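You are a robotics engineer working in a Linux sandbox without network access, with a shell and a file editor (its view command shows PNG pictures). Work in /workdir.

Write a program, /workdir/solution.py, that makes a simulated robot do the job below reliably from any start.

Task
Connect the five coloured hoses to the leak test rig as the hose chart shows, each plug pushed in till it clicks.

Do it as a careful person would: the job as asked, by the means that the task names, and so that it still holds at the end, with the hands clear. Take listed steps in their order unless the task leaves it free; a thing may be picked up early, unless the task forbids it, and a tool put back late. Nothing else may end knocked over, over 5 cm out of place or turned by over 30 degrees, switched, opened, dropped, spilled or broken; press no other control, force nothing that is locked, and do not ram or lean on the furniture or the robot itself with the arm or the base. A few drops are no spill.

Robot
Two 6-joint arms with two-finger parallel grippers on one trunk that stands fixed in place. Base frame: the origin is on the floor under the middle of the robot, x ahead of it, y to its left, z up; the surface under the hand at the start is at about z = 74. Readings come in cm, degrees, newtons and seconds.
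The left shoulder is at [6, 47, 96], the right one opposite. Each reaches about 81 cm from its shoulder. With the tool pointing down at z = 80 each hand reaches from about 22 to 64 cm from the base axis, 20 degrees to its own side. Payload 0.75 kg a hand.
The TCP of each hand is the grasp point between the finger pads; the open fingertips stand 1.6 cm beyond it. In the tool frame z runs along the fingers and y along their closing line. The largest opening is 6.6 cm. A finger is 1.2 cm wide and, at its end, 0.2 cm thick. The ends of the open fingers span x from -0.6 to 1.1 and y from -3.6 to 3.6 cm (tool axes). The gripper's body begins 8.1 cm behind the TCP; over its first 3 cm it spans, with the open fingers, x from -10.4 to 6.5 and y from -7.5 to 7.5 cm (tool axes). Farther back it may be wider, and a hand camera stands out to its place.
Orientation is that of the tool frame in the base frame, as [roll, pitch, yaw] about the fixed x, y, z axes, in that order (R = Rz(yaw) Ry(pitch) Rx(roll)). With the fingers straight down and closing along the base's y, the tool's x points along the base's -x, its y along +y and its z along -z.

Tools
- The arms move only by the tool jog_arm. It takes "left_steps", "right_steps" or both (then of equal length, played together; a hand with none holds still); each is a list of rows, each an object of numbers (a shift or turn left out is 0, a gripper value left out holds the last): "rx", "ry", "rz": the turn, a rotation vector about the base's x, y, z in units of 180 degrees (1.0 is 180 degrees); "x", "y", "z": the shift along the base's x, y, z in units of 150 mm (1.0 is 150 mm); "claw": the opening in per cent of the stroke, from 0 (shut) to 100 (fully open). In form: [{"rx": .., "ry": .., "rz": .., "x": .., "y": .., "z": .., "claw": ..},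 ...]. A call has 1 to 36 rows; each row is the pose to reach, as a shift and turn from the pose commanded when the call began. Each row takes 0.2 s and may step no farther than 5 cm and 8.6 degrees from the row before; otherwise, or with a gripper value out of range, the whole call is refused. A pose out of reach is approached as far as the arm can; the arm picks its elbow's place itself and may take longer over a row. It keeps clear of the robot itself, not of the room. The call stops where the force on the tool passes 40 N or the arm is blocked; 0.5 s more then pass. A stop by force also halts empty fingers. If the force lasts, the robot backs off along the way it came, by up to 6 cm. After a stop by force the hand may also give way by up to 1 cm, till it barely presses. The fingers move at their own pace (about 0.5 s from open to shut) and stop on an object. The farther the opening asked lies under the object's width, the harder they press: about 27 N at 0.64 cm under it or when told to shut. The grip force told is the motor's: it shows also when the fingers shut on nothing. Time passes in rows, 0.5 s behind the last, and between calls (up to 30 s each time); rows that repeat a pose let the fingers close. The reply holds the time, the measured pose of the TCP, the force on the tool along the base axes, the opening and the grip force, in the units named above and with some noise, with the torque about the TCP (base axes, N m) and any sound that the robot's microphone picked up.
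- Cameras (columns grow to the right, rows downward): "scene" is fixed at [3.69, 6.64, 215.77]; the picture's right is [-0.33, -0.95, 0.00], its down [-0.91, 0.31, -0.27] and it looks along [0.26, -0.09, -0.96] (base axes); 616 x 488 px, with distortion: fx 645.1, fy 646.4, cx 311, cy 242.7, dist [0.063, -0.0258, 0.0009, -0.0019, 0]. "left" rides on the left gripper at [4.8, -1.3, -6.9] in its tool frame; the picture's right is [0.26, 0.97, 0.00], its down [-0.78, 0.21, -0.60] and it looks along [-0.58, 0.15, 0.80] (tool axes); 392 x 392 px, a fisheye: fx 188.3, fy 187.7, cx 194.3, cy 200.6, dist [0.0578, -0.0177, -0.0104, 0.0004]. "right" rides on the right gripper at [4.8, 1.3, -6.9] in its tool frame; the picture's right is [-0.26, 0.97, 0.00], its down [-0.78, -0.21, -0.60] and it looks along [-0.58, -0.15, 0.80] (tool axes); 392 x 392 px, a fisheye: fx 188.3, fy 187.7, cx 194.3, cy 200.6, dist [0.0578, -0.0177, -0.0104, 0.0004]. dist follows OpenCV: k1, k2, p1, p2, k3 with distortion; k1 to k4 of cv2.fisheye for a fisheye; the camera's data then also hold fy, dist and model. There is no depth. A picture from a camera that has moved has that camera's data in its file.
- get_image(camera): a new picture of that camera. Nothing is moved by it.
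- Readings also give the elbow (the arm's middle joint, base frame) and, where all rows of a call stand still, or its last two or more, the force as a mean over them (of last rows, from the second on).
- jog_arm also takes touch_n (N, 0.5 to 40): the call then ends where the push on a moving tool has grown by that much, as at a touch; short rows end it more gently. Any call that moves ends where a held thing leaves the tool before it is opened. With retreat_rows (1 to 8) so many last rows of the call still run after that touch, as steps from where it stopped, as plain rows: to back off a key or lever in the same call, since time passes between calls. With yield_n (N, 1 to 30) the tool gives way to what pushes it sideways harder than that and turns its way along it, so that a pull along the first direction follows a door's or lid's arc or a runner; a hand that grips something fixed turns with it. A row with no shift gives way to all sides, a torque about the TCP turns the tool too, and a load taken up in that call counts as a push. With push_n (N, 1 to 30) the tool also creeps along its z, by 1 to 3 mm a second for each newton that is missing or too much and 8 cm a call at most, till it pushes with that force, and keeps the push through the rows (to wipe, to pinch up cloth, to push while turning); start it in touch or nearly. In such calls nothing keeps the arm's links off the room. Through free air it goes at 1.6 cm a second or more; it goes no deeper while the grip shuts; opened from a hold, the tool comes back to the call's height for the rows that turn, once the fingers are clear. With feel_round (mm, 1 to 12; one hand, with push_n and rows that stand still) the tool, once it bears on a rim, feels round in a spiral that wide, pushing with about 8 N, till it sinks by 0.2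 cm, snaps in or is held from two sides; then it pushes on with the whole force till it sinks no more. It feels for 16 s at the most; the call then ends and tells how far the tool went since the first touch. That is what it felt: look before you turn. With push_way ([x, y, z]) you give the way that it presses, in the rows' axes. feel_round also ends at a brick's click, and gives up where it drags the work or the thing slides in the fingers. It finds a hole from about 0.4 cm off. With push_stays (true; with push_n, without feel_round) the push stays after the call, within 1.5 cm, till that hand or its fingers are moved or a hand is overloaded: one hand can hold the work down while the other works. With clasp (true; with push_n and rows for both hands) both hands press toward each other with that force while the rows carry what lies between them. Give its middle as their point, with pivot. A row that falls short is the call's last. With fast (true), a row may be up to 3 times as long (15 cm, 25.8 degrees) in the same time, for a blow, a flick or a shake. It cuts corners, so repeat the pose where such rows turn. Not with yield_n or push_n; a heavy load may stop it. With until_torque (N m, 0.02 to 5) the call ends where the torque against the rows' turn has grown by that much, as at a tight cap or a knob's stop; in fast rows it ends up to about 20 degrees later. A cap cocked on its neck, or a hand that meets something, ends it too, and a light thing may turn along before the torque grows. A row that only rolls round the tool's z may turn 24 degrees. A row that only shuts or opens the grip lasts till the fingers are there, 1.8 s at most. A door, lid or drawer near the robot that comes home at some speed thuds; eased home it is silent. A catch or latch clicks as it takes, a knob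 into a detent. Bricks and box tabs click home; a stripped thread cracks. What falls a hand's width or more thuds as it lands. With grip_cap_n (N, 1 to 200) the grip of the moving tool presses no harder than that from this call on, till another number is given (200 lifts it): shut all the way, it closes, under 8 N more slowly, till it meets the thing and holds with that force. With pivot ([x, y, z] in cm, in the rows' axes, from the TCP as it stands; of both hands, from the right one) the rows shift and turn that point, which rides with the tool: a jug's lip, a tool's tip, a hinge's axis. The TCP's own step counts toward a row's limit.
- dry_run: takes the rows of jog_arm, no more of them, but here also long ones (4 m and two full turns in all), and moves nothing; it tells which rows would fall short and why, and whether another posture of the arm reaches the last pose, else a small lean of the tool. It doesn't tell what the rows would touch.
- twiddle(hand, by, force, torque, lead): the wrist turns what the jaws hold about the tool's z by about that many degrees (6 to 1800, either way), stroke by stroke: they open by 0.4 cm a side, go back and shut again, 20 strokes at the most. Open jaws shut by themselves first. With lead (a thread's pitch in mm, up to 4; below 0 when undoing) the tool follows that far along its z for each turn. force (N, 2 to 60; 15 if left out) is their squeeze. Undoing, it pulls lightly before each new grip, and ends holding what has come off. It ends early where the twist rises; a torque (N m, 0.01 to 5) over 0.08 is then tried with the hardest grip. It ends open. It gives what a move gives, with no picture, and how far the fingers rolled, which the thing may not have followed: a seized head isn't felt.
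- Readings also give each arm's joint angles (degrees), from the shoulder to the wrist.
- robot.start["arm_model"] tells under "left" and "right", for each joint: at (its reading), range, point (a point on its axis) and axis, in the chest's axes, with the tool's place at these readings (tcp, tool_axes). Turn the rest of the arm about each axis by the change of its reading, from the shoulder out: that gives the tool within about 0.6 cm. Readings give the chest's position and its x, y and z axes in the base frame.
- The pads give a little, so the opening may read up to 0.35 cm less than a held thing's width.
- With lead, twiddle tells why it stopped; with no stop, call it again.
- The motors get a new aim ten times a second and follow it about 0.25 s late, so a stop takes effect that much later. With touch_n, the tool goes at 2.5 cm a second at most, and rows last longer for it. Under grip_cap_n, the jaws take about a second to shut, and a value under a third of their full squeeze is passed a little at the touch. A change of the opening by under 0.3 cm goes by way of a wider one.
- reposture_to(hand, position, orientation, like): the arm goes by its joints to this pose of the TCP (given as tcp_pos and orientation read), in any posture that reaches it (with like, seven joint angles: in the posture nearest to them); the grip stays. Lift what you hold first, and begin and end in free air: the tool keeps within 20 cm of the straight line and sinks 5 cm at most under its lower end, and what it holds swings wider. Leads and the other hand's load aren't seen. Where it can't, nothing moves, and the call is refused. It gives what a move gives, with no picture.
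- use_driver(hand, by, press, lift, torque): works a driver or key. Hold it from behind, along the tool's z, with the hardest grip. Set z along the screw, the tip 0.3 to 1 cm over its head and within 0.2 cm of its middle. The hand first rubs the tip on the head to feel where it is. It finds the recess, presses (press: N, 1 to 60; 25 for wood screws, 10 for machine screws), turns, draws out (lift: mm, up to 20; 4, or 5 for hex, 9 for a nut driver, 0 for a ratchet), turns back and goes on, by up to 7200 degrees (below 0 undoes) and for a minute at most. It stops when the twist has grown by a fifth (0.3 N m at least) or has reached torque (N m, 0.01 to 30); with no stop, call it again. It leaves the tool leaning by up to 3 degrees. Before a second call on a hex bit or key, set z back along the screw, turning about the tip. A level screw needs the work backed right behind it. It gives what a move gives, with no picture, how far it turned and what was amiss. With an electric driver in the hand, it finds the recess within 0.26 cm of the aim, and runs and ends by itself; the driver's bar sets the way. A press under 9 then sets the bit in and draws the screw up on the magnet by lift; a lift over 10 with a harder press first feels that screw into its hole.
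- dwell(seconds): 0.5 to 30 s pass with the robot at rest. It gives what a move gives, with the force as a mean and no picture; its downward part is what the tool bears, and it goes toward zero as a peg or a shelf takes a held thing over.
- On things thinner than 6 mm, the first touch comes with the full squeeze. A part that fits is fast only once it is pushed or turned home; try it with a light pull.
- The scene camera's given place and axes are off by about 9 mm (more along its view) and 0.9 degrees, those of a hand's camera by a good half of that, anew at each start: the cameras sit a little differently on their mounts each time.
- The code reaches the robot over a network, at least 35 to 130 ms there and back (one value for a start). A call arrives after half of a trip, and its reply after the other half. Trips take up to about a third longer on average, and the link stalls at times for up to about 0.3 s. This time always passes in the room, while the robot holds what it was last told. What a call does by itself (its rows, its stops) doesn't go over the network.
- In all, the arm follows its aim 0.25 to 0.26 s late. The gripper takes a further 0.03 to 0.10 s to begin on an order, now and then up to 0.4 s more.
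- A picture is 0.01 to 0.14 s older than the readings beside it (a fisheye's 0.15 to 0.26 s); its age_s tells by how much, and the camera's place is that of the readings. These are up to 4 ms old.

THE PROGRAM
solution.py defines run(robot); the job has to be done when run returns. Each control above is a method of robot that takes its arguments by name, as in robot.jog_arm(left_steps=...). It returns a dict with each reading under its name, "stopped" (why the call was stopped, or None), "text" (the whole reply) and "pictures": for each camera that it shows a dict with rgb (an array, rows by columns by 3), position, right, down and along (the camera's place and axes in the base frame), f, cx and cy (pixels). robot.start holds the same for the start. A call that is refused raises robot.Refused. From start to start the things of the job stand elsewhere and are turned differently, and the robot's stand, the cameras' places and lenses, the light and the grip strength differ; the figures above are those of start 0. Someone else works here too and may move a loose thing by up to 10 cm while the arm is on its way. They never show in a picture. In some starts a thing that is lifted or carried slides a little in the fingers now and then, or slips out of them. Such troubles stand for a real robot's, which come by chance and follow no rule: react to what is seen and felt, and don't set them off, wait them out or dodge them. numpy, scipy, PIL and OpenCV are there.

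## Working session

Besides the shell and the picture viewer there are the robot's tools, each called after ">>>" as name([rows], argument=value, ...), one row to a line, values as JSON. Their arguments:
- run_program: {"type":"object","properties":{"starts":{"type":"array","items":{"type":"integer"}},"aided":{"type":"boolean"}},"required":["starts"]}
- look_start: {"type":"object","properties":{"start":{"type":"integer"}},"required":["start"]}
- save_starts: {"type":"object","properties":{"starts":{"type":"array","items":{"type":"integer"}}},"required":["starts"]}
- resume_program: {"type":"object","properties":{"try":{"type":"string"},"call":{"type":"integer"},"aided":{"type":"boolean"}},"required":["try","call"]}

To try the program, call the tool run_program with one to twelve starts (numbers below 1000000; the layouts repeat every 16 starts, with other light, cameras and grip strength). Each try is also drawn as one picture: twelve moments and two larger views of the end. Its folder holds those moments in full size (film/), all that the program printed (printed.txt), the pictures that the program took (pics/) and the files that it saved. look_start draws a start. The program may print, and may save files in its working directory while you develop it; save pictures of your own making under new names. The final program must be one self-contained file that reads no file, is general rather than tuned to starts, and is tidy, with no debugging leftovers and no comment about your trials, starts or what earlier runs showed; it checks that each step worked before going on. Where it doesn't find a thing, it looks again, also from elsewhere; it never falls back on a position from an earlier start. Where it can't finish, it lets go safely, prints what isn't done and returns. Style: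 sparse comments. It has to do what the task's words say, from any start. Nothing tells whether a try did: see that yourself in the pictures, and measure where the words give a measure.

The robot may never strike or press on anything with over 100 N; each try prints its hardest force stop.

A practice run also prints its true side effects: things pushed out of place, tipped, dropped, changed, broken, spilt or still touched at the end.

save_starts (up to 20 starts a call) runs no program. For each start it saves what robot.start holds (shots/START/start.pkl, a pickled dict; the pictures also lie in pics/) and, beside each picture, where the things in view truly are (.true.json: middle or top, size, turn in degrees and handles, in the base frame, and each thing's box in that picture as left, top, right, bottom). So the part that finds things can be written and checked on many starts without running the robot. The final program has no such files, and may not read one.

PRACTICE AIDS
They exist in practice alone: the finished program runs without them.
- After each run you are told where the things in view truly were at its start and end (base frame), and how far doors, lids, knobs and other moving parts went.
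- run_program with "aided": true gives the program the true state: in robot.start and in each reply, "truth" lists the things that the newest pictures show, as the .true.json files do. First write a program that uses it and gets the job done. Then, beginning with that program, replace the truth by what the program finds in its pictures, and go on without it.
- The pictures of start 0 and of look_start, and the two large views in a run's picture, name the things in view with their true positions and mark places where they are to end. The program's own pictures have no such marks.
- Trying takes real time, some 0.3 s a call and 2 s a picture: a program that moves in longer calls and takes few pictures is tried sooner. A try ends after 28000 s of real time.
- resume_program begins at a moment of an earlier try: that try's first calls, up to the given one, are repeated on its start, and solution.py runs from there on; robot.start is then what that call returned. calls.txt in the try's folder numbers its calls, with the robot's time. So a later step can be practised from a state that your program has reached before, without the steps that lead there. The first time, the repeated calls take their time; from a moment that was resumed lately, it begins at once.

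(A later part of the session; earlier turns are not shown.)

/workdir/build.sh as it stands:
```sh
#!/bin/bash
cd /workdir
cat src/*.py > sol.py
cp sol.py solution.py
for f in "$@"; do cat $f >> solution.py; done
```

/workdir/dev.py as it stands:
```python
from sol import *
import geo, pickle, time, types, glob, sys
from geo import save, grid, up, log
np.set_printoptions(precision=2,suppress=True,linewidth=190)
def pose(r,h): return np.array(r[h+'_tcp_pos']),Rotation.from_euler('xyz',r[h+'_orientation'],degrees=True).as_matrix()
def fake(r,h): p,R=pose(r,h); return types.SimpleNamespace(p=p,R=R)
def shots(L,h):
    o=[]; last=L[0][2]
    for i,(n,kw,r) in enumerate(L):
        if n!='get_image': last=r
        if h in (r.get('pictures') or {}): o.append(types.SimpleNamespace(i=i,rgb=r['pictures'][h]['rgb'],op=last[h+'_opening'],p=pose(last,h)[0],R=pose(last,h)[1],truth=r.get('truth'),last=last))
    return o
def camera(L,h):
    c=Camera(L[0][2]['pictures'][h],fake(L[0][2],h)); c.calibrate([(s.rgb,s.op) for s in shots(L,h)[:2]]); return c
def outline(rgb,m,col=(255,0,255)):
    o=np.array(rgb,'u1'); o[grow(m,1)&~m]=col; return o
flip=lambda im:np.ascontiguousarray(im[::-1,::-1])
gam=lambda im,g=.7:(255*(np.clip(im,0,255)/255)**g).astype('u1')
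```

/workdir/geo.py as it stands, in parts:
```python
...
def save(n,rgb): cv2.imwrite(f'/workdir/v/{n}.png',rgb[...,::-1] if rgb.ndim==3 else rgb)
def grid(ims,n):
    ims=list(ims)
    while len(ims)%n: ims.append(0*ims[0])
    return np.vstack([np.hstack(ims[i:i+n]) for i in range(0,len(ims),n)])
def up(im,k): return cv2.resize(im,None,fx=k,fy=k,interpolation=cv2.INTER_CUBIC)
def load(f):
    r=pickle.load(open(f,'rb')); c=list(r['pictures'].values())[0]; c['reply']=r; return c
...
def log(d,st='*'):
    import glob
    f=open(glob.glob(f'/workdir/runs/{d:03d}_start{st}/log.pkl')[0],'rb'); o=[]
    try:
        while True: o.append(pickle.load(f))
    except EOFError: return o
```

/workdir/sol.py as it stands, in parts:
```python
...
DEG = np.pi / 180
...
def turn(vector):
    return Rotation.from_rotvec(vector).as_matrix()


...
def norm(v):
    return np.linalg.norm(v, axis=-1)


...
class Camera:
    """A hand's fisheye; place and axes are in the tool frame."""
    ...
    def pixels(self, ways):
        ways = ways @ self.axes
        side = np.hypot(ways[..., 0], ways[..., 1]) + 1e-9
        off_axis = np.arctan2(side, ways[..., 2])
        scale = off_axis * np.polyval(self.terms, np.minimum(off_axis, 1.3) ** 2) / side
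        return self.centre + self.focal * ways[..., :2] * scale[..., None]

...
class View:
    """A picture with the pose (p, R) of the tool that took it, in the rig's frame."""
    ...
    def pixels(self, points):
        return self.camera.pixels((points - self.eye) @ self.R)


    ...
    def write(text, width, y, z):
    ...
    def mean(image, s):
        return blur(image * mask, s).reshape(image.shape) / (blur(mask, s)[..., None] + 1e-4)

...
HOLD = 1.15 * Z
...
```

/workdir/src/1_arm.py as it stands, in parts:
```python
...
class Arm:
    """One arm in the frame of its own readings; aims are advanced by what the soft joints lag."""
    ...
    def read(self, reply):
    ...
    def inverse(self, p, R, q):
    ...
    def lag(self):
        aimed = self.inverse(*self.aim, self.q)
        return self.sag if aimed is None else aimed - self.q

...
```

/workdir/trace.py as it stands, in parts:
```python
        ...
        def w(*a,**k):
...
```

View /workdir/runs/009_start0/film.png

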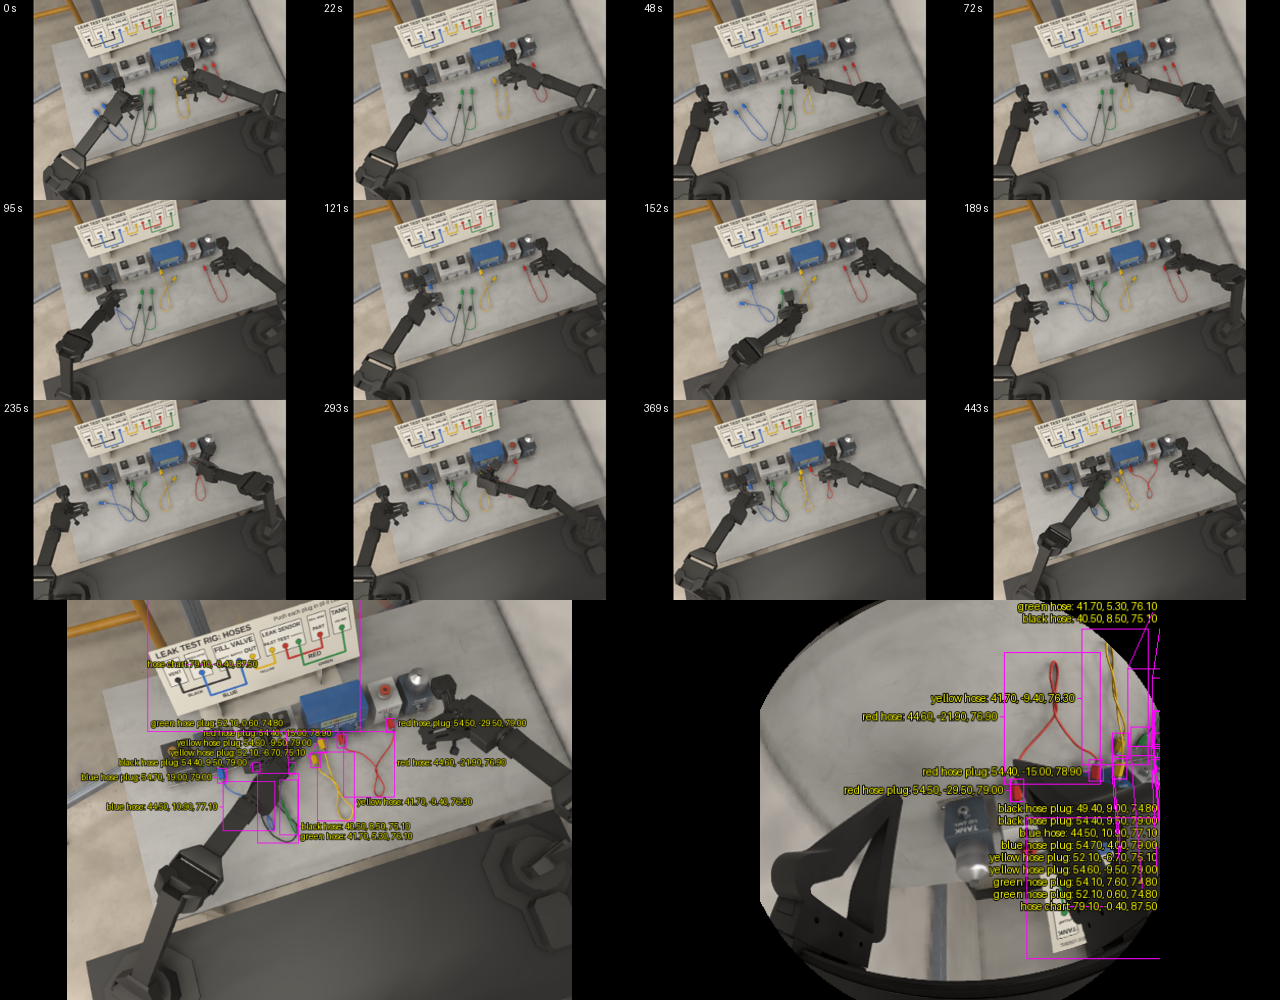

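```bash
cd /workdir; grep -h '\*' runs/009_*/trace.txt | cut -c6- | sed 's/^ *//' | sort | uniq -c | cut -c1-200; head -48 runs/009_start0/trace.txt | cut -c1-170
```

```text
     18 * None snap
      1 * stopped in row 1 (right hand): the force on the tool passed its limit at 40 N (the readings are from after the stop); the commanded pose is now the measured one None
      1 * stopped in row 1 (right hand): the held thing left the tool; the commanded pose is now the measured one None
      2 * stopped in row 2 (right hand): the force on the tool passed its limit at 40 N (the readings are from after the stop); the commanded pose is now the measured one None
      1 * stopped in row 3 (left hand): the force on the tool passed its limit at 40 N (the readings are from after the stop); the commanded pose is now the measured one None
      3 * stopped in row 4 (left hand): the force on the tool passed its limit at 40 N (the readings are from after the stop); the commanded pose is now the measured one None
      2 * stopped in row 4 (left hand): the force on the tool passed its limit at 44 N (the readings are from after the stop); the commanded pose is now the measured one None
      1 * stopped in row 4 (left hand): the force on the tool passed its limit at 45 N (the readings are from after the stop); the commanded pose is now the measured one None
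      3 * stopped in row 4 (left hand): the force on the tool passed its limit at 46 N (the readings are from after the stop); the commanded pose is now the measured one None
      1 * stopped in row 4 (left hand): the force on the tool passed its limit at 47 N (the readings are from after the stop); the commanded pose is now the measured one None
      2 * stopped in row 4 (right hand): the force on the tool passed its limit at 40 N (the readings are from after the stop); the commanded pose is now the measured one None
      1 * stopped in row 5 (right hand): the force on the tool passed its limit at 40 N (the readings are from after the stop); the commanded pose is now the measured one None
      1 * stopped in row 9 (right hand): the force on the tool passed its limit at 40 N (the readings are from after the stop); the commanded pose is now the measured one None
   9   look left 0.81 True p [-8.08 19.03 30.05] e [-0.08 -0.45  0.07] [ 0.13 -1.21 -1.22] op 6.59
  13   look right 0.86 True p [-7.85 -8.62 29.88] e [0.05 0.45 0.17] [-0.41 -1.2   1.48] op 6.59
  14  < read_chart None
  17   look left 0.79 True p [-17.01  25.5   19.64] e [ 0.05 -0.19 -0.06] [ 0.84 -1.09 -0.42] op 6.59
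  20   look right 0.85 True p [-16.56 -14.76  20.47] e [0.14 0.16 0.02] [-0.63 -1.79  1.21] op 6.59
  20  < overview (black[-16.42  12.14   0.72] h-31 p-0 r-2 q0.77, blue[-10.18  30.87   0.63] h24 p1 r-2 q0.54, yellow[ -9.36 -16.1    0.61] h-12 p0 r2 q0.58, blue[-12.35 
  20  < choose (right, yellow[ -9.36 -16.1    0.61] h-12 p0 r2 q0.58, 5, 30, 0)
  21  > pick (right, yellow[ -9.36 -16.1    0.61] h-12 p0 r2 q0.58, 30)
  24   look right 0.82 True p [ -9.9  -15.89   6.68] e [ 0.11  0.43 -0.21] [-0.25 -1.99  2.13] op 3.6
  27   look right 0.84 True p [ -9.92 -15.5    3.83] e [ 0.18  0.46 -0.23] [-0.18 -1.92  2.22] op 3.21
  31  < pick yellow[ -9.33 -16.12   0.56] h-12 p2 r2 q0.73
  31  > insert (right, yellow[ -9.33 -16.12   0.56] h-12 p2 r2 q0.73, 5, 30, 0)
  34   look right 0.83 True p [-7.47 -4.43  6.16] e [ 0.11  0.46 -0.09] [-0.42 -1.77  1.57] op 1.71
  37   look right 0.82 True p [-5.77 -4.14  5.82] e [ 0.08  0.43 -0.09] [-0.53 -1.84  1.51] op 1.71
  37   < find_hole [-1.23 -4.52  4.93]
  39   > push (right, ([-4.3  -4.52  5.93]))
  43    * stopped in row 2 (right hand): the force on the tool passed its limit at 40 N (the readings are from after the stop); the commanded pose is now the measured one
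  43   < push False
  46   look right 0.83 True p [-6.44 -3.99  7.44] e [ 0.07  0.45 -0.08] [-0.45 -1.73  1.6 ] op 1.69
  49   look right 0.80 True p [-5.44 -4.23  6.57] e [ 0.07  0.45 -0.09] [-0.49 -1.81  1.59] op 1.69
  49   < find_hole None
  51   > push (right, ([-4.3  -4.52  5.93]))
  55    * None snap
  56   < push True
  60   look right 0.79 True p [-4.57 -4.57  8.25] e [ 0.11  0.39 -0.03] [-0.5  -1.5   1.46] op 3.21
  64   look right 0.88 True p [-16.86 -15.16  21.73] e [ 0.22  0.1  -0.03] [-0.46 -1.76  1.25] op 6.59
  67   look left 0.79 True p [-16.96  25.5   20.96] e [ 0.05 -0.11 -0.05] [ 0.75 -1.06 -0.61] op 6.59
  67  < overview (black[-16.48  12.22   0.74] h-32 p-1 r-1 q0.79, blue[-10.18  30.86   0.68] h22 p1 r-1 q0.57, blue[-12.28  35.81   0.65] h24 p0 r0 q0.57, black[-19.18   
  67  < choose (left, blue[-12.28  35.81   0.65] h24 p0 r0 q0.57, 1, 30, 0)
  68  > pick (left, blue[-12.28  35.81   0.65] h24 p0 r0 q0.57, 30)
  71   look left 0.83 True p [-13.03  34.68   6.98] e [-0.11 -0.56 -0.16] [ 0.49 -1.67 -0.82] op 3.6
  74   look left 0.86 True p [-12.94  36.13   3.71] e [-0.02 -0.29 -0.13] [ 0.32 -1.29 -0.4 ] op 3.21
  78  < pick blue[-12.73  36.01   0.7 ] h25 p2 r4 q0.66
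  78  > insert (left, blue[-12.73  36.01   0.7 ] h25 p2 r4 q0.66, 1, 30, 0)
  81   look left 0.79 True p [-7.1  23.97  5.77] e [ 0.17 -0.42 -0.14] [ 0.47 -1.24 -1.36] op 1.69
  84   look left 0.79 True p [-5.81 23.02  5.95] e [ 0.13 -0.44 -0.14] [ 0.61 -1.25 -1.11] op 1.69
  84   < find_hole [-1.23 24.02  4.91]
  86   > push (left, ([-4.3  24.02  5.91]))
  90    * None snap
  91   < push True
  95   look left 0.75 True p [-4.42 24.22  8.43] e [ 0.12 -0.42 -0.06] [ 0.7  -0.75 -0.96] op 3.21
  99   look left 0.75 True p [-17.16  25.42  21.17] e [ 0.06 -0.15 -0.08] [ 0.9  -0.97 -0.52] op 6.59
 102   look right 0.86 True p [-17.23 -15.02  20.36] e [ 0.2   0.12 -0.06] [-0.37 -1.86  1.35] op 6.59
 102  < overview (black[-16.42  12.13   0.71] h-32 p-1 r-2 q0.78, yellow[ -7.13 -10.98   0.7 ] h-58 p-3 r-1 q0.78, blue[-8.62 31.5   0.66] h66 p-0 r1 q0.66, black[-19.14 
 102  < choose (left, black[-19.14   7.09   0.69] h-28 p-2 r-7 q0.76, 2, 30, 0)
 103  > pick (left, black[-19.14   7.09   0.69] h-28 p-2 r-7 q0.76, 30)
 106   look left 0.74 True p [-19.48   7.12   6.91] e [ 0.15 -0.37 -0.18] [ 0.56 -0.92 -0.99] op 3.6
 109   look left 0.74 True p [-19.58   6.21   4.21] e [ 0.21 -0.4  -0.14] [ 0.53 -1.   -0.92] op 3.21
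```

```bash
cd /workdir && cat >> dev.py <<'E'
def views(run,st):
    L=log(run,st); f=open(glob.glob(f'/workdir/runs/{run:03d}_start{st}/views.pkl')[0],'rb'); o={}; C={}
    while True:
        try: n,h,p,R,m,org,place,args=pickle.load(f)
        except EOFError: return L,o
        if h not in C: C[h]=Camera(L[0][2]['pictures'][h],fake(L[0][2],h)); C[h].place=place
        v=View(C[h],L[n][2]['pictures'][h]['rgb'],L[n-1][2][h+'_opening'],p,R); v.h=h; v.n=n; v.match=m; v.args=args; v.op=L[n-1][2][h+'_opening']; v.last=L[n-1][2]; v.key=(run,st,n)
        v.org=np.array([min((52,57),key=lambda x:abs(x-org[0])) if min(abs(org[0]-52),abs(org[0]-57))<1 else round(org[0]),5*round(org[1]/5),74.]); v.org0=org
        v.truth=[(t['name'].split()[0],t['centre']-v.org,(t['yaw']+270)%360-180,t['tilt']-90) for t in L[n][2].get('truth') or [] if 'plug' in t['name']]; o[n]=v
def trace(run,st): return open(glob.glob(f'/workdir/runs/{run:03d}_start{st}/trace.txt')[0]).read().split('\n')
def tag(im,s): im=np.ascontiguousarray(im); cv2.putText(im,str(s),(2,14),0,.5,(255,255,0),1); return im
E
cat > sheet.py <<'E'
# sheet.py run st:n,n st:n ...
from dev import *
run=int(sys.argv[1]); ims=[]
for a in sys.argv[2:]:
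    st,ns=a.split(':'); L=log(run,st)
    for n in map(int,ns.split(',')):
        while L[n][0]!='get_image': n-=1
        ims.append(tag(flip(gam(list(L[n][2]['pictures'].values())[0]['rgb'],.85)),f'{st}:{n}'))
save('a',grid(ims,min(4,len(ims))) if len(ims)>2 else up(grid(ims,len(ims)),1.7))
E
cat > calls.py <<'E'
# calls.py run st:a-b ...
from dev import *
run=int(sys.argv[1])
for a in sys.argv[2:]:
    st,ns=a.split(':'); L=log(run,st); a,b=map(int,ns.split('-')); print('start',st); aim={}
    for i,(n,kw,r) in enumerate(L[:b+1]):
        if n=='reposture_to': aim[kw['hand']]=np.array(kw['position'])
        if n!='jog_arm': continue
        h='left' if 'left_steps' in kw else 'right'; w=kw[h+'_steps'][-1]; p,R=pose(r,h); aim[h]=aim.get(h,p)+15*np.array([w[k] for k in 'xyz'])
        T=[t for t in r.get('truth') or [] if 'plug' in t['name']]; t=min(T,key=lambda t:norm(t['centre']-p)) if T else None
        if i>=a: print(i,h[0],len(kw[h+'_steps']),p,(aim[h]-p).round(1),np.round(r[h+'_orientation']),'F',np.round(r[h+'_force']),r[h+'_opening'],*((t['centre'],t['yaw']+90,t['tilt']-90) if t else ()),r.get('heard') or '','STOP' if r['stopped'] else '')
        if r['stopped']: aim[h]=p
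E
for s in 0 1 5 9; do echo == $s; grep -B1 'stopped in' runs/009_start$s/trace.txt | grep -v '^--' | cut -c1-42 | paste - - | head -6; done; python calls.py 9 0:38-44 0:52-56
```

```text
== 0
  39   > push (right, ([-4.3  -4.52  5.93]	  43    * stopped in row 2 (right hand): t
 141   < push False	 142   * stopped in row 4 (left hand): the
 237   < push False	 238   * stopped in row 5 (right hand): th
 253   look right 0.67 True p [ -6.99 -10.	 255   * stopped in row 1 (right hand): th
 332   look right 0.70 True p [-5.57 -3.69	 333   * stopped in row 9 (right hand): th
 365   < push True	 367   * stopped in row 3 (left hand): the
== 1
 261   < push False	 262   * stopped in row 4 (right hand): th
 289   > push (right, ([ -4.39 -10.02   5.	 295    * stopped in row 1 (right hand): t
== 5
  39   > push (right, ([-4.3  -4.52  5.91]	  42    * stopped in row 2 (right hand): t
 101   < push True	 103   * stopped in row 4 (left hand): the
== 9
  57   < push False	  58   * stopped in row 4 (left hand): the
 126   < push False	 127   * stopped in row 4 (right hand): th
 188   look left 0.66 True p [-5.98 25.59 	 189   * stopped in row 4 (left hand): the
 201   look left 0.64 True p [-5.73 25.3  	 202   * stopped in row 4 (left hand): the
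 214   look left 0.66 True p [-5.74 25.37 	 215   * stopped in row 4 (left hand): the
 227   look left 0.65 True p [-5.84 25.32 	 228   * stopped in row 4 (left hand): the
start 0
38 r 1 [ 52.34 -10.15  79.97] [0.6 0.3 1.1] [179.  28. 178.] F [-10.  -8.   2.] 1.71 [52.8, -9.6, 79.0] 1.0 1  
39 r 1 [ 52.63 -10.    80.01] [0.7 0.2 1.1] [179.  28. 178.] F [-9. -8.  3.] 1.71 [53.1, -9.4, 79.0] 1.0 1  
40 r 1 [52.91 -9.74 79.84] [ 1.3 -0.2  1.3] [180.  28. 179.] F [-14. -11.   3.] 1.69 [53.3, -9.2, 78.9] 1.0 1  
41 r 2 [52.91 -9.65 79.76] [ 2.9 -1.2  1.9] [-180.   27.  179.] F [-25. -14.   7.] 1.69 [53.3, -9.1, 78.8] 1.0 1  
42 r 2 [52.97 -9.6  79.72] [ 4.2 -2.2  2.5] [-179.   27.  180.] F [-31. -14.   6.] 1.69 [53.3, -9.1, 78.8] 1.0 1  
43 r 2 [52.9  -9.51 79.73] [ 4.9 -1.8  4.3] [-179.   27.  180.] F [0. 0. 1.] 1.69 [53.3, -9.0, 78.7] 0.0 1  STOP
44 r 4 [50.93 -9.58 81.51] [-0.3  0.3  0.8] [178.  30. 177.] F [10. 10. -4.] 1.69 [51.3, -9.0, 80.5] 0.0 3  
start 0
52 r 1 [ 53.19 -10.04  79.88] [ 0.4 -0.2 -0.3] [180.  28. 178.] F [-11. -10.   3.] 1.69 [53.6, -9.5, 78.9] 0.0 2  
53 r 2 [ 53.73 -10.04  79.86] [ 1.5 -1.1  0.3] [180.  28. 179.] F [-17. -11.   3.] 1.69 [54.1, -9.5, 78.9] 0.0 2  
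54 r 2 [ 53.87 -10.03  79.87] [ 2.7 -2.   0.8] [-180.   28.  179.] F [-24. -12.   2.] 1.69 [54.3, -9.5, 78.9] 0.0 2  
55 r 1 [ 54.26 -10.04  79.88] [ 3.4 -2.8  1.2] [-180.   29.  180.] F [-20.  -4.   0.] 1.69 [54.7, -9.5, 78.9] 1.0 2 snap 
56 r 3 [ 54.26 -10.07  79.88] [0.1 0.2 0.2] [-180.   29.  179.] F [2. 4. 1.] 1.69 [54.7, -9.5, 78.9] 0.0 2  
```

```bash
cd /workdir && python calls.py 9 0:134-142 0:231-238 0:362-367 9:50-58 9:189-189 5:99-103 | sed 's/  */ /g'
```

```text
start 0
135 l 1 [52.33 9.85 80.04] [ 0.8 -0.4 1.5] [-179. 29. -178.] F [-10. 9. 2.] 1.71 [52.0, 9.6, 78.9] -1.0 0 
136 l 1 [52.64 9.6 79.93] [ 1. -0. 1.5] [-180. 29. -179.] F [-10. 10. 2.] 1.71 [52.3, 9.3, 78.8] -2.0 0 
137 l 1 [53.53 9.88 80.07] [ 0.8 -0.1 1.4] [-180. 29. -179.] F [-10. 9. 2.] 1.71 [53.2, 9.6, 79.0] -1.0 0 
138 l 2 [54.06 9.84 80.08] [1.9 0.8 2. ] [-180. 29. -179.] F [-16. 9. 1.] 1.71 [53.7, 9.6, 79.0] -1.0 0 
139 l 2 [54.44 9.87 80.09] [2.9 1.8 2.5] [-180. 30. -180.] F [-18. 8. 1.] 1.69 [54.1, 9.6, 79.0] -2.0 1 
140 l 1 [54.62 9.84 80.07] [3.8 2.6 3. ] [-180. 30. -180.] F [-24. 9. 0.] 1.69 [54.3, 9.6, 79.0] -1.0 1 
141 l 2 [54.78 9.79 80.14] [4.4 2.4 5.1] [-180. 30. -180.] F [-22. 7. -10.] 1.69 [54.4, 9.5, 79.0] -1.0 -1 
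142 l 5 [54.62 9.91 80.25] [-0.1 2. 5.3] [-178. 32. -179.] F [-7. 7. -0.] 1.71 [54.4, 9.6, 79.1] -3.0 -4 STOP
start 0
231 r 1 [ 53.3 -15.61 79.95] [ 0.1 -0.1 -0.3] [180. 33. 178.] F [-9. -7. 2.] 1.69 [53.5, -15.0, 78.5] -1.0 11 
232 r 2 [ 53.55 -15.55 79.94] [ 1.2 -0.8 0.2] [-180. 33. 178.] F [-17. -10. 4.] 1.69 [53.8, -14.9, 78.5] -1.0 11 
233 r 2 [ 53.73 -15.57 79.95] [ 2.1 -1.5 0.8] [-180. 33. 179.] F [-21. -8. 2.] 1.69 [54.0, -15.0, 78.6] 0.0 12 
234 r 1 [ 53.86 -15.56 79.94] [ 2.8 -2. 1.2] [-180. 33. 179.] F [-29. -12. 4.] 1.69 [54.1, -15.0, 78.6] 0.0 12 
235 r 1 [ 53.9 -15.54 79.93] [ 3.6 -2.7 1.6] [-180. 33. 179.] F [-32. -12. 5.] 1.69 [54.1, -15.0, 78.6] 0.0 12 
236 r 1 [ 54.42 -15.59 80.22] [ 3.9 -3.2 1.8] [-180. 34. 179.] F [-29. -8. 3.] 1.68 [54.3, -15.0, 78.9] 1.0 4 
237 r 1 [ 54.8 -15.6 80.4] [ 3.5 -3. 1.8] [180. 34. 179.] F [-24. -4. 2.] 1.62 [54.7, -15.0, 79.0] 0.0 -1 snap 
238 r 5 [ 54.65 -16.26 81.26] [-1. -2.3 1.3] [178. 37. 177.] F [-7. -8. 4.] 0.0 [54.6, -15.0, 78.9] 2.0 2 STOP
start 0
362 l 2 [53.83 4.21 79.97] [1.7 1.5 0.9] [-180. 29. -179.] F [-18. 13. 3.] 1.69 [54.1, 4.0, 79.0] 1.0 0 
363 l 2 [54.05 4.2 79.98] [3.1 2.7 1.5] [ 180. 29. -180.] F [-23. 14. 4.] 1.69 [54.3, 4.0, 79.0] 0.0 0 
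364 l 2 [54.45 4.21 79.96] [4. 3.7 1.9] [180. 29. 180.] F [-31. 18. 2.] 1.69 [54.7, 4.0, 79.0] 0.0 1 snap 
365 l 1 [54.45 4.21 79.94] [3.9 3.6 3.1] [-180. 30. -180.] F [ 0. -19. -3.] 1.69 [54.7, 4.0, 79.0] 0.0 1 
366 l 1 [55.93 4.96 80.54] [2.5 2.9 2.5] [-179. 32. -179.] F [ 9. -20. -7.] 3.28 [54.7, 4.0, 79.0] 0.0 1 
367 l 4 [55.9 5.11 80.96] [2. 3.4 5.8] [-178. 33. -178.] F [-10. 12. 2.] 3.44 [54.7, 4.0, 79.0] 0.0 1 STOP
start 9
50 l 1 [46.94 18.93 80.22] [ 0.8 -0.3 0.9] [-179. 29. -179.] F [-8. 6. 3.] 1.7 [48.0, 19.5, 78.8] 1.0 6 
51 l 1 [47.28 18.83 80.3 ] [ 0.9 -0.2 0.9] [-179. 29. -179.] F [-8. 5. 2.] 1.7 [48.4, 19.4, 78.9] 1.0 7 
52 l 1 [47.68 18.89 80.18] [ 1.3 -0.2 1.1] [-179. 29. -179.] F [-14. 8. 3.] 1.7 [48.7, 19.4, 78.8] 1.0 6 
53 l 2 [48.04 18.9 80.19] [2.2 0.3 1.6] [-179. 29. -179.] F [-22. 11. 5.] 1.7 [49.1, 19.4, 78.8] 1.0 6 
54 l 1 [48.2 18.93 80.19] [3. 0.7 2. ] [-180. 29. -180.] F [-27. 11. 10.] 1.7 [49.2, 19.5, 78.8] 0.0 6 
55 l 1 [48.29 18.94 80.18] [3.7 1.1 2.5] [-180. 29. 180.] F [-30. 9. 9.] 1.7 [49.3, 19.5, 78.8] 0.0 6 
56 l 1 [48.48 18.98 80.2 ] [4.3 1.5 2.8] [-180. 29. 179.] F [-32. 10. 8.] 1.7 [49.5, 19.5, 78.8] 0.0 6 
57 l 2 [48.75 18.96 80.33] [4.6 1.3 4. ] [-180. 29. 179.] F [-31. 8. 2.] 1.7 [49.7, 19.5, 78.9] 0.0 3 snap 
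58 l 4 [48.54 19.02 80.79] [0.8 0.9 4. ] [-176. 32. -178.] F [-2. 3. -2.] 1.7 [49.6, 19.5, 79.2] -1.0 -7 STOP
start 9
189 l 4 [46.08 29.91 80.64] [ 0.8 1. -2.9] [-179. 31. -146.] F [-4. 2. 6.] 3.23 [49.6, 28.9, 78.7] 3.0 9 STOP
start 5
99 l 1 [54.43 15.01 80.16] [3.5 2.2 2.7] [179. 23. 179.] F [-26. 9. 1.] 1.7 [54.4, 14.5, 78.9] 0.0 3 
100 l 1 [54.67 15.02 80.22] [4.2 2.9 3.1] [179. 23. 179.] F [-31. 9. 2.] 1.7 [54.7, 14.5, 78.9] 0.0 2 snap 
101 l 2 [54.76 15. 80.22] [4.5 2.5 4.8] [180. 23. 179.] F [-16. -3. -3.] 1.7 [54.7, 14.5, 79.0] 0.0 0 
102 l 1 [56.22 15.55 81.08] [3. 1.9 4. ] [-179. 26. -180.] F [-6. -5. -7.] 3.16 [54.7, 14.5, 79.0] 0.0 0 
103 l 4 [56.19 16.09 82.03] [2.8 1.9 7. ] [-179. 26. -179.] F [-1. -0. 2.] 3.2 [54.7, 14.5, 79.0] 0.0 0 STOP
```

```bash
cd /workdir
cat > t12.py <<'E'
from dev import *
import matplotlib; matplotlib.use('Agg'); import matplotlib.pyplot as plt
fig,ax=plt.subplots(4,6,figsize=(18,10)); row=0; data=[]
for st,h in ((1,'left'),(1,'right'),(0,'left'),(9,'right')):
    L=log(9,st); a=Arm(types.SimpleNamespace(start=L[0][2]),h); D=[]; 
    for i,(n,kw,r) in enumerate(L):
        if n=='reposture_to' and kw['hand']==h: a.aim=np.array(kw['position']),Rotation.from_euler('xyz',kw['orientation'],degrees=True).as_matrix(); a.read(r)
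        if n!='jog_arm' or h+'_steps' not in kw: continue
        w=kw[h+'_steps'][-1]; a.aim=a.aim[0]+15*np.array([w[k] for k in 'xyz']),turn(np.pi*np.array([w['r'+k] for k in 'xyz']))@a.aim[1]
        q0=a.q; a.read(r)
        if r['stopped']: break
        if norm(a.force)<17: D.append(np.r_[a.q-q0,a.lag(),a.q,len(kw[h+'_steps'])*DEG]/DEG)
    D=np.array(D); data.append(D)
    for j in range(6): ax[row,j].scatter(np.arcsinh(D[:,j]*5),D[:,6+j],c=D[:,12+2],s=12); ax[row,j].grid()
    row+=1
plt.tight_layout(); plt.savefig('v/a.png',dpi=80)
E
python t12.py; python - <<'E'
import pickle,glob
print(open('/workdir/runs/002_start0/calls.txt').read()[:300])
from dev import *
L=log(9,0); print(L[43][2]['text'][:300]); print(L[43][2].keys())
E
```

```text
1 2.6 s jog_arm
2 5.3 s jog_arm
3 5.4 s get_image
4 5.5 s get_image
5 5.5 s get_image
6 7.8 s jog_arm
7 7.9 s get_image
8 9.4 s jog_arm
9 9.5 s get_image
10 11.1 s jog_arm
11 11.1 s get_image
12 12.5 s jog_arm
13 12.6 s get_image
14 14.1 s jog_arm
15 14.2 s get_image
16 15.4 s jog_arm
17 15.4 s get_
clock: 53.1
left_tcp_pos: [40.36, 36.29, 95.06]
left_orientation: [-179.2, 4.6, -179.3]
left_force: [2.2, -1.9, 0.3]
left_ft_torque: [0.02, 0.1, 0.0]
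left_opening: 6.59
left_grip_force: 0.1
left_joint angles: [17.7, 1.0, 0.0, 110.4, -0.8, 64.1, 18.7]
left_elbow: [12.21, 45.02, 125.91]
right_tcp_pos:
dict_keys(['stopped', 'text', 'clock', 'left_tcp_pos', 'left_orientation', 'left_force', 'left_ft_torque', 'left_opening', 'left_grip_force', 'left_joint angles', 'left_elbow', 'right_tcp_pos', 'right_orientation', 'right_force', 'right_ft_torque', 'right_opening', 'right_grip_force', 'right_joint angles', 'right_elbow', "right joints allow a turn about the tool's z of", 'chest position', 'chest axes', 'stops so far', 'stopped in row 2 (right hand)', 'truth', 'pictures'])Traceback (most recent call last):
  File "/workdir/t12.py", line 2, in <module>
    import matplotlib; matplotlib.use('Agg'); import matplotlib.pyplot as plt
    ^^^^^^^^^^^^^^^^^
ModuleNotFoundError: No module named 'matplotlib'
```

View /workdir/v/a.png

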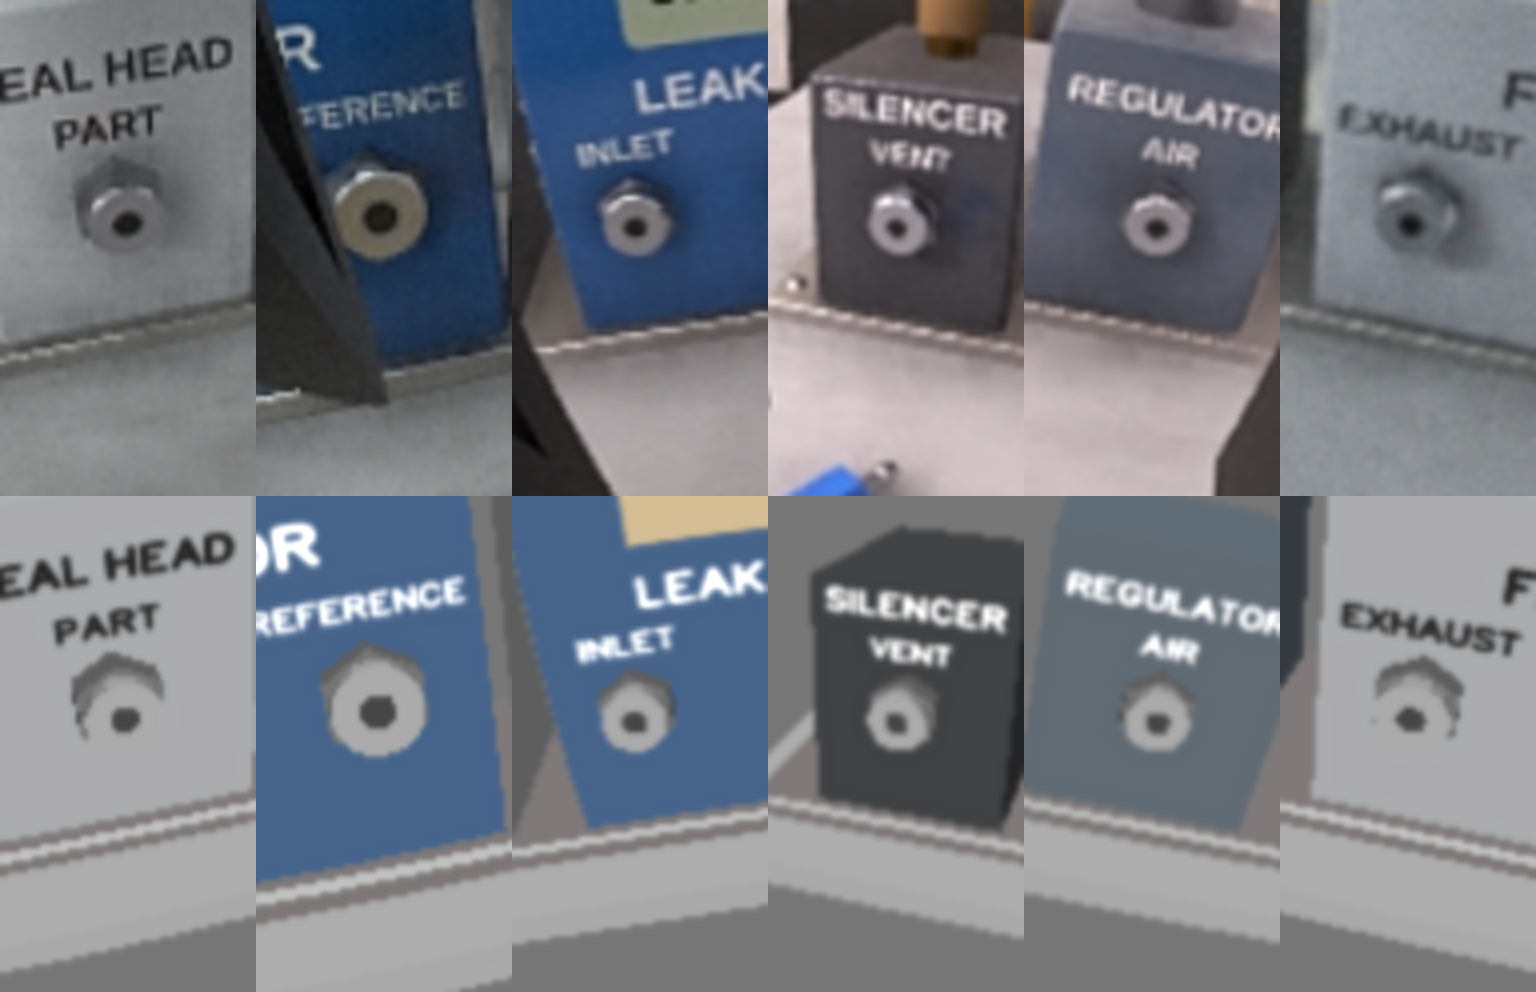

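```bash
cd /workdir && python - <<'E'
s=open('t12.py').read().split('\n')
s=[l for l in s if 'matplotlib' not in l and 'tight_layout' not in l]
s='\n'.join(s).replace('fig,ax=plt.subplots(4,6,figsize=(18,10));','ims=[];').replace("ax[row,j].scatter(np.arcsinh(D[:,j]*5),D[:,6+j],c=D[:,12+2],s=12); ax[row,j].grid()","""
        im=np.full((180,220,3),255,'u1'); im[:,110]=im[10::40]=200; im[90]=120; im[:,0]=im[0]=0
        for d in D: k=np.clip((d[14]-50)/80,0,1); cv2.circle(im,(int(110+18*np.arcsinh(d[j]*5)),int(90-40*(d[6+j]+(j==1)))),2,(255*k,0,255*(1-k)),-1)
        ims.append(im)""")+"\nsave('a',grid(ims,6)); pickle.dump(data,open('fr.pkl','wb'))"
open('t12.py','w').write(s)
E
python t12.py
```

```text
(no output)
```

View /workdir/v/a.png

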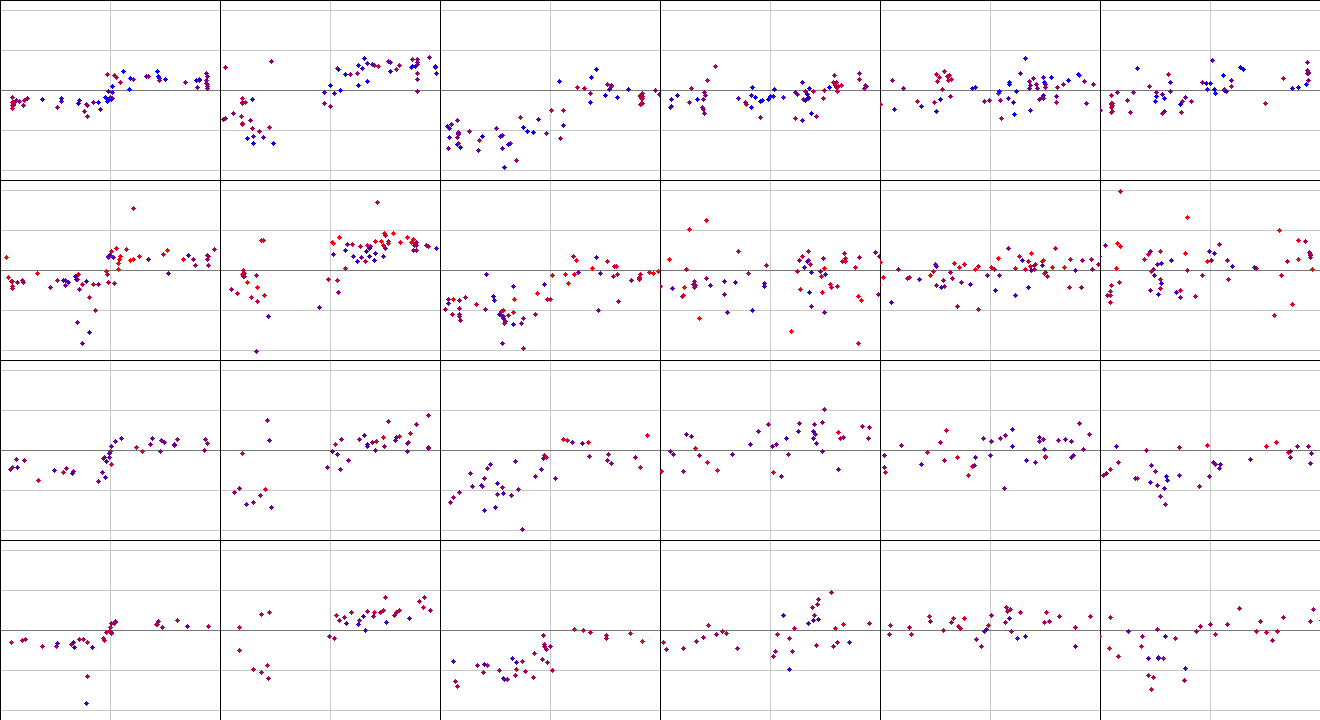

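```bash
cd /workdir && cat > t13.py <<'E'
from dev import *
A=[]
run=int(sys.argv[1])
for st in sys.argv[2:]:
  L=log(run,st)
  for h in('left','right'):
    a=Arm(types.SimpleNamespace(start=L[0][2]),h); D=[]; 
    for i,(n,kw,r) in enumerate(L[:-1]):
        if n=='reposture_to' and kw['hand']==h: a.aim=np.array(kw['position']),Rotation.from_euler('xyz',kw['orientation'],degrees=True).as_matrix(); a.read(r)
        if n!='jog_arm' or h+'_steps' not in kw: continue
        rows=kw[h+'_steps']; f=lambda w:(a.aim[0]+15*np.array([w[k] for k in 'xyz']),turn(np.pi*np.array([w['r'+k] for k in 'xyz']))@a.aim[1])
        prev=f(rows[-2]) if len(rows)>1 else a.aim; a.aim=f(rows[-1])
        q0=a.q; a.read(r)
        if r['stopped']: break
        if L[i+1][0]=='dwell' and h in L[i+2][1].values():
            d=a.inverse(*a.aim,a.q)-a.inverse(*prev,a.q)
            l=a.lag(); p=a.p; a.read(L[i+1][2]); D.append(np.r_[np.sign(d),l/DEG,a.lag()/DEG,a.p-p,len(rows)])
    D=np.array(D)
    if len(D)<10: continue
    o=[]
    for j in range(6):
        M=np.c_[D[:,j],np.ones(len(D))]; c=np.linalg.lstsq(M,D[:,[6+j,12+j]],rcond=None)[0]; o.append(np.r_[c[0],c[1,1],np.std(D[:,[6+j,12+j]]-M@c,0)])
    o=np.array(o).T; print(st,h[0],len(D),'st',o[0],o[1],'sag',o[2],'\n    sd',o[3],o[4],'creep',np.sqrt(np.mean(D[:,18:21]**2,0)))
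E
python t13.py 9 0 1 5 9
```

```text
0 l 16 st [0.32 0.68 0.25 0.24 0.22 0.19] [0.31 0.63 0.18 0.19 0.13 0.13] sag [-0.15 -1.38 -0.53  0.16  0.02 -0.25] 
    sd [0.14 0.24 0.45 0.34 0.26 0.31] [0.14 0.25 0.4  0.33 0.25 0.31] creep [0.04 0.03 0.03]
1 l 30 st [0.26 0.73 0.48 0.13 0.2  0.26] [0.24 0.66 0.36 0.05 0.13 0.2 ] sag [-0.03 -1.19 -0.73 -0.13 -0.01  0.03] 
    sd [0.09 0.26 0.33 0.2  0.19 0.23] [0.08 0.26 0.29 0.18 0.15 0.22] creep [0.07 0.04 0.04]
1 r 26 st [ 0.14  0.94  0.32 -0.01  0.03  0.01] [ 0.13  0.9   0.29 -0.08  0.    0.  ] sag [-0.06 -1.4  -0.53 -0.19 -0.16  0.17] 
    sd [0.53 0.42 0.33 0.56 0.26 0.59] [0.53 0.4  0.31 0.53 0.25 0.57] creep [0.05 0.03 0.03]
9 r 13 st [0.24 0.64 0.33 0.31 0.13 0.6 ] [0.22 0.58 0.3  0.21 0.1  0.53] sag [-0.07 -1.15 -0.67  0.    0.13 -0.31] 
    sd [0.07 0.21 0.24 0.2  0.2  0.21] [0.08 0.21 0.21 0.2  0.14 0.24] creep [0.04 0.04 0.04]
```

```bash
cd /workdir && cat > t14.py <<'E'
from dev import *
H=[]
for st in (0,1,5,9):
    L,V=views(9,st)
    for n,v in V.items():
        if 1.3<v.op<1.95 and len(v.args)>1:
            t=min(v.truth,key=lambda t:norm(t[1]-v.p)); v.t=t; F=v.R@v.args[1][1]; v.F=F
            ax=F.T@Rotation.from_euler('yz',[-t[3],t[2]],degrees=True).apply(X)
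            v.off=np.r_[(t[1]-v.p-v.R@HOLD)@F,-np.arcsin(ax[2])/DEG,np.arctan2(ax[1],ax[0])/DEG]; H.append(v)
pickle.dump(H,open('H.pkl','wb'))
ims=[]
for v in H[1::2]:
    print(v.key[1:],v.h[0],v.t[0][:4],v.op,v.off[:3],v.off[3:].round(),end=' | ' if len(ims)%2==0 else '\n')
    u=v.pixels(v.p+v.R@HOLD); ims.append(tag(flip(up(cv2.getRectSubPix(gam(v.rgb,.75),(80,120),tuple(u+[0,8])),2.2)),'%d:%d'%v.key[1:]))
save('a',grid(ims[:32],8))
E
python t14.py
```

```text
(0, 37) r yell 1.71 [0.19 0.04 0.07] [-2.  1.] | (0, 49) r yell 1.69 [0.15 0.02 0.12] [-2.  0.]
(0, 84) l blue 1.69 [ 0.13 -0.01  0.14] [-1.  1.] | (0, 134) l blac 1.71 [-0.65  0.02 -0.08] [ 0. -1.]
(0, 167) r red 1.71 [-0.14  0.05 -0.15] [-1.  1.] | (0, 179) r red 1.69 [-0.28  0.03 -0.14] [-7.  0.]
(0, 216) r red 1.69 [-0.09  0.01 -0.37] [1. 1.] | (0, 228) r red 1.69 [-0.12 -0.02 -0.33] [-11.  -1.]
(0, 298) r yell 1.69 [ 0.06  0.03 -0.17] [ 0. -0.] | (0, 358) l blue 1.69 [ 0.06 -0.08  0.  ] [0. 1.]
(1, 37) l blue 1.71 [ 0.08 -0.03 -0.04] [-0. -1.] | (1, 87) l blac 1.69 [1.47 0.   0.33] [-0. -3.]
(1, 120) l blac 1.73 [ 0.22  0.04 -0.3 ] [-1. -1.] | (1, 154) r yell 1.71 [-0.01  0.12  0.09] [-0. -0.]
(1, 200) r red 1.64 [-0.24  0.03  0.12] [-0.  1.] | (1, 254) r yell 1.67 [-0.33  0.08  0.15] [-1.  0.]
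(1, 287) r red 1.71 [-0.54  0.07 -0.55] [-1.  3.] | (1, 327) r red 1.71 [0.25 0.05 0.09] [-1. -3.]
(5, 37) r yell 1.7 [ 0.05 -0.01 -0.26] [0. 1.] | (5, 49) r yell 1.7 [ 0.04  0.05 -0.26] [-2. -1.]
(5, 81) l blac 1.7 [-0.02  0.08 -0.13] [-1. -1.] | (5, 93) l blac 1.7 [-0.03  0.04 -0.1 ] [-2.  0.]
(5, 128) l blac 1.7 [0.56 0.07 0.13] [-1.  1.] | (9, 37) l blac 1.7 [ 0.64 -0.01 -0.13] [ 1. -1.]
(9, 49) l blac 1.7 [ 0.55  0.01 -0.02] [-6.  1.] | (9, 83) r red 1.7 [-0.15  0.   -0.04] [1. 0.]
(9, 119) r red 1.7 [-0.14 -0.08  0.12] [-1.  1.] | (9, 167) l blue 1.66 [ 0.37 -0.08  0.06] [-3.  1.]
```

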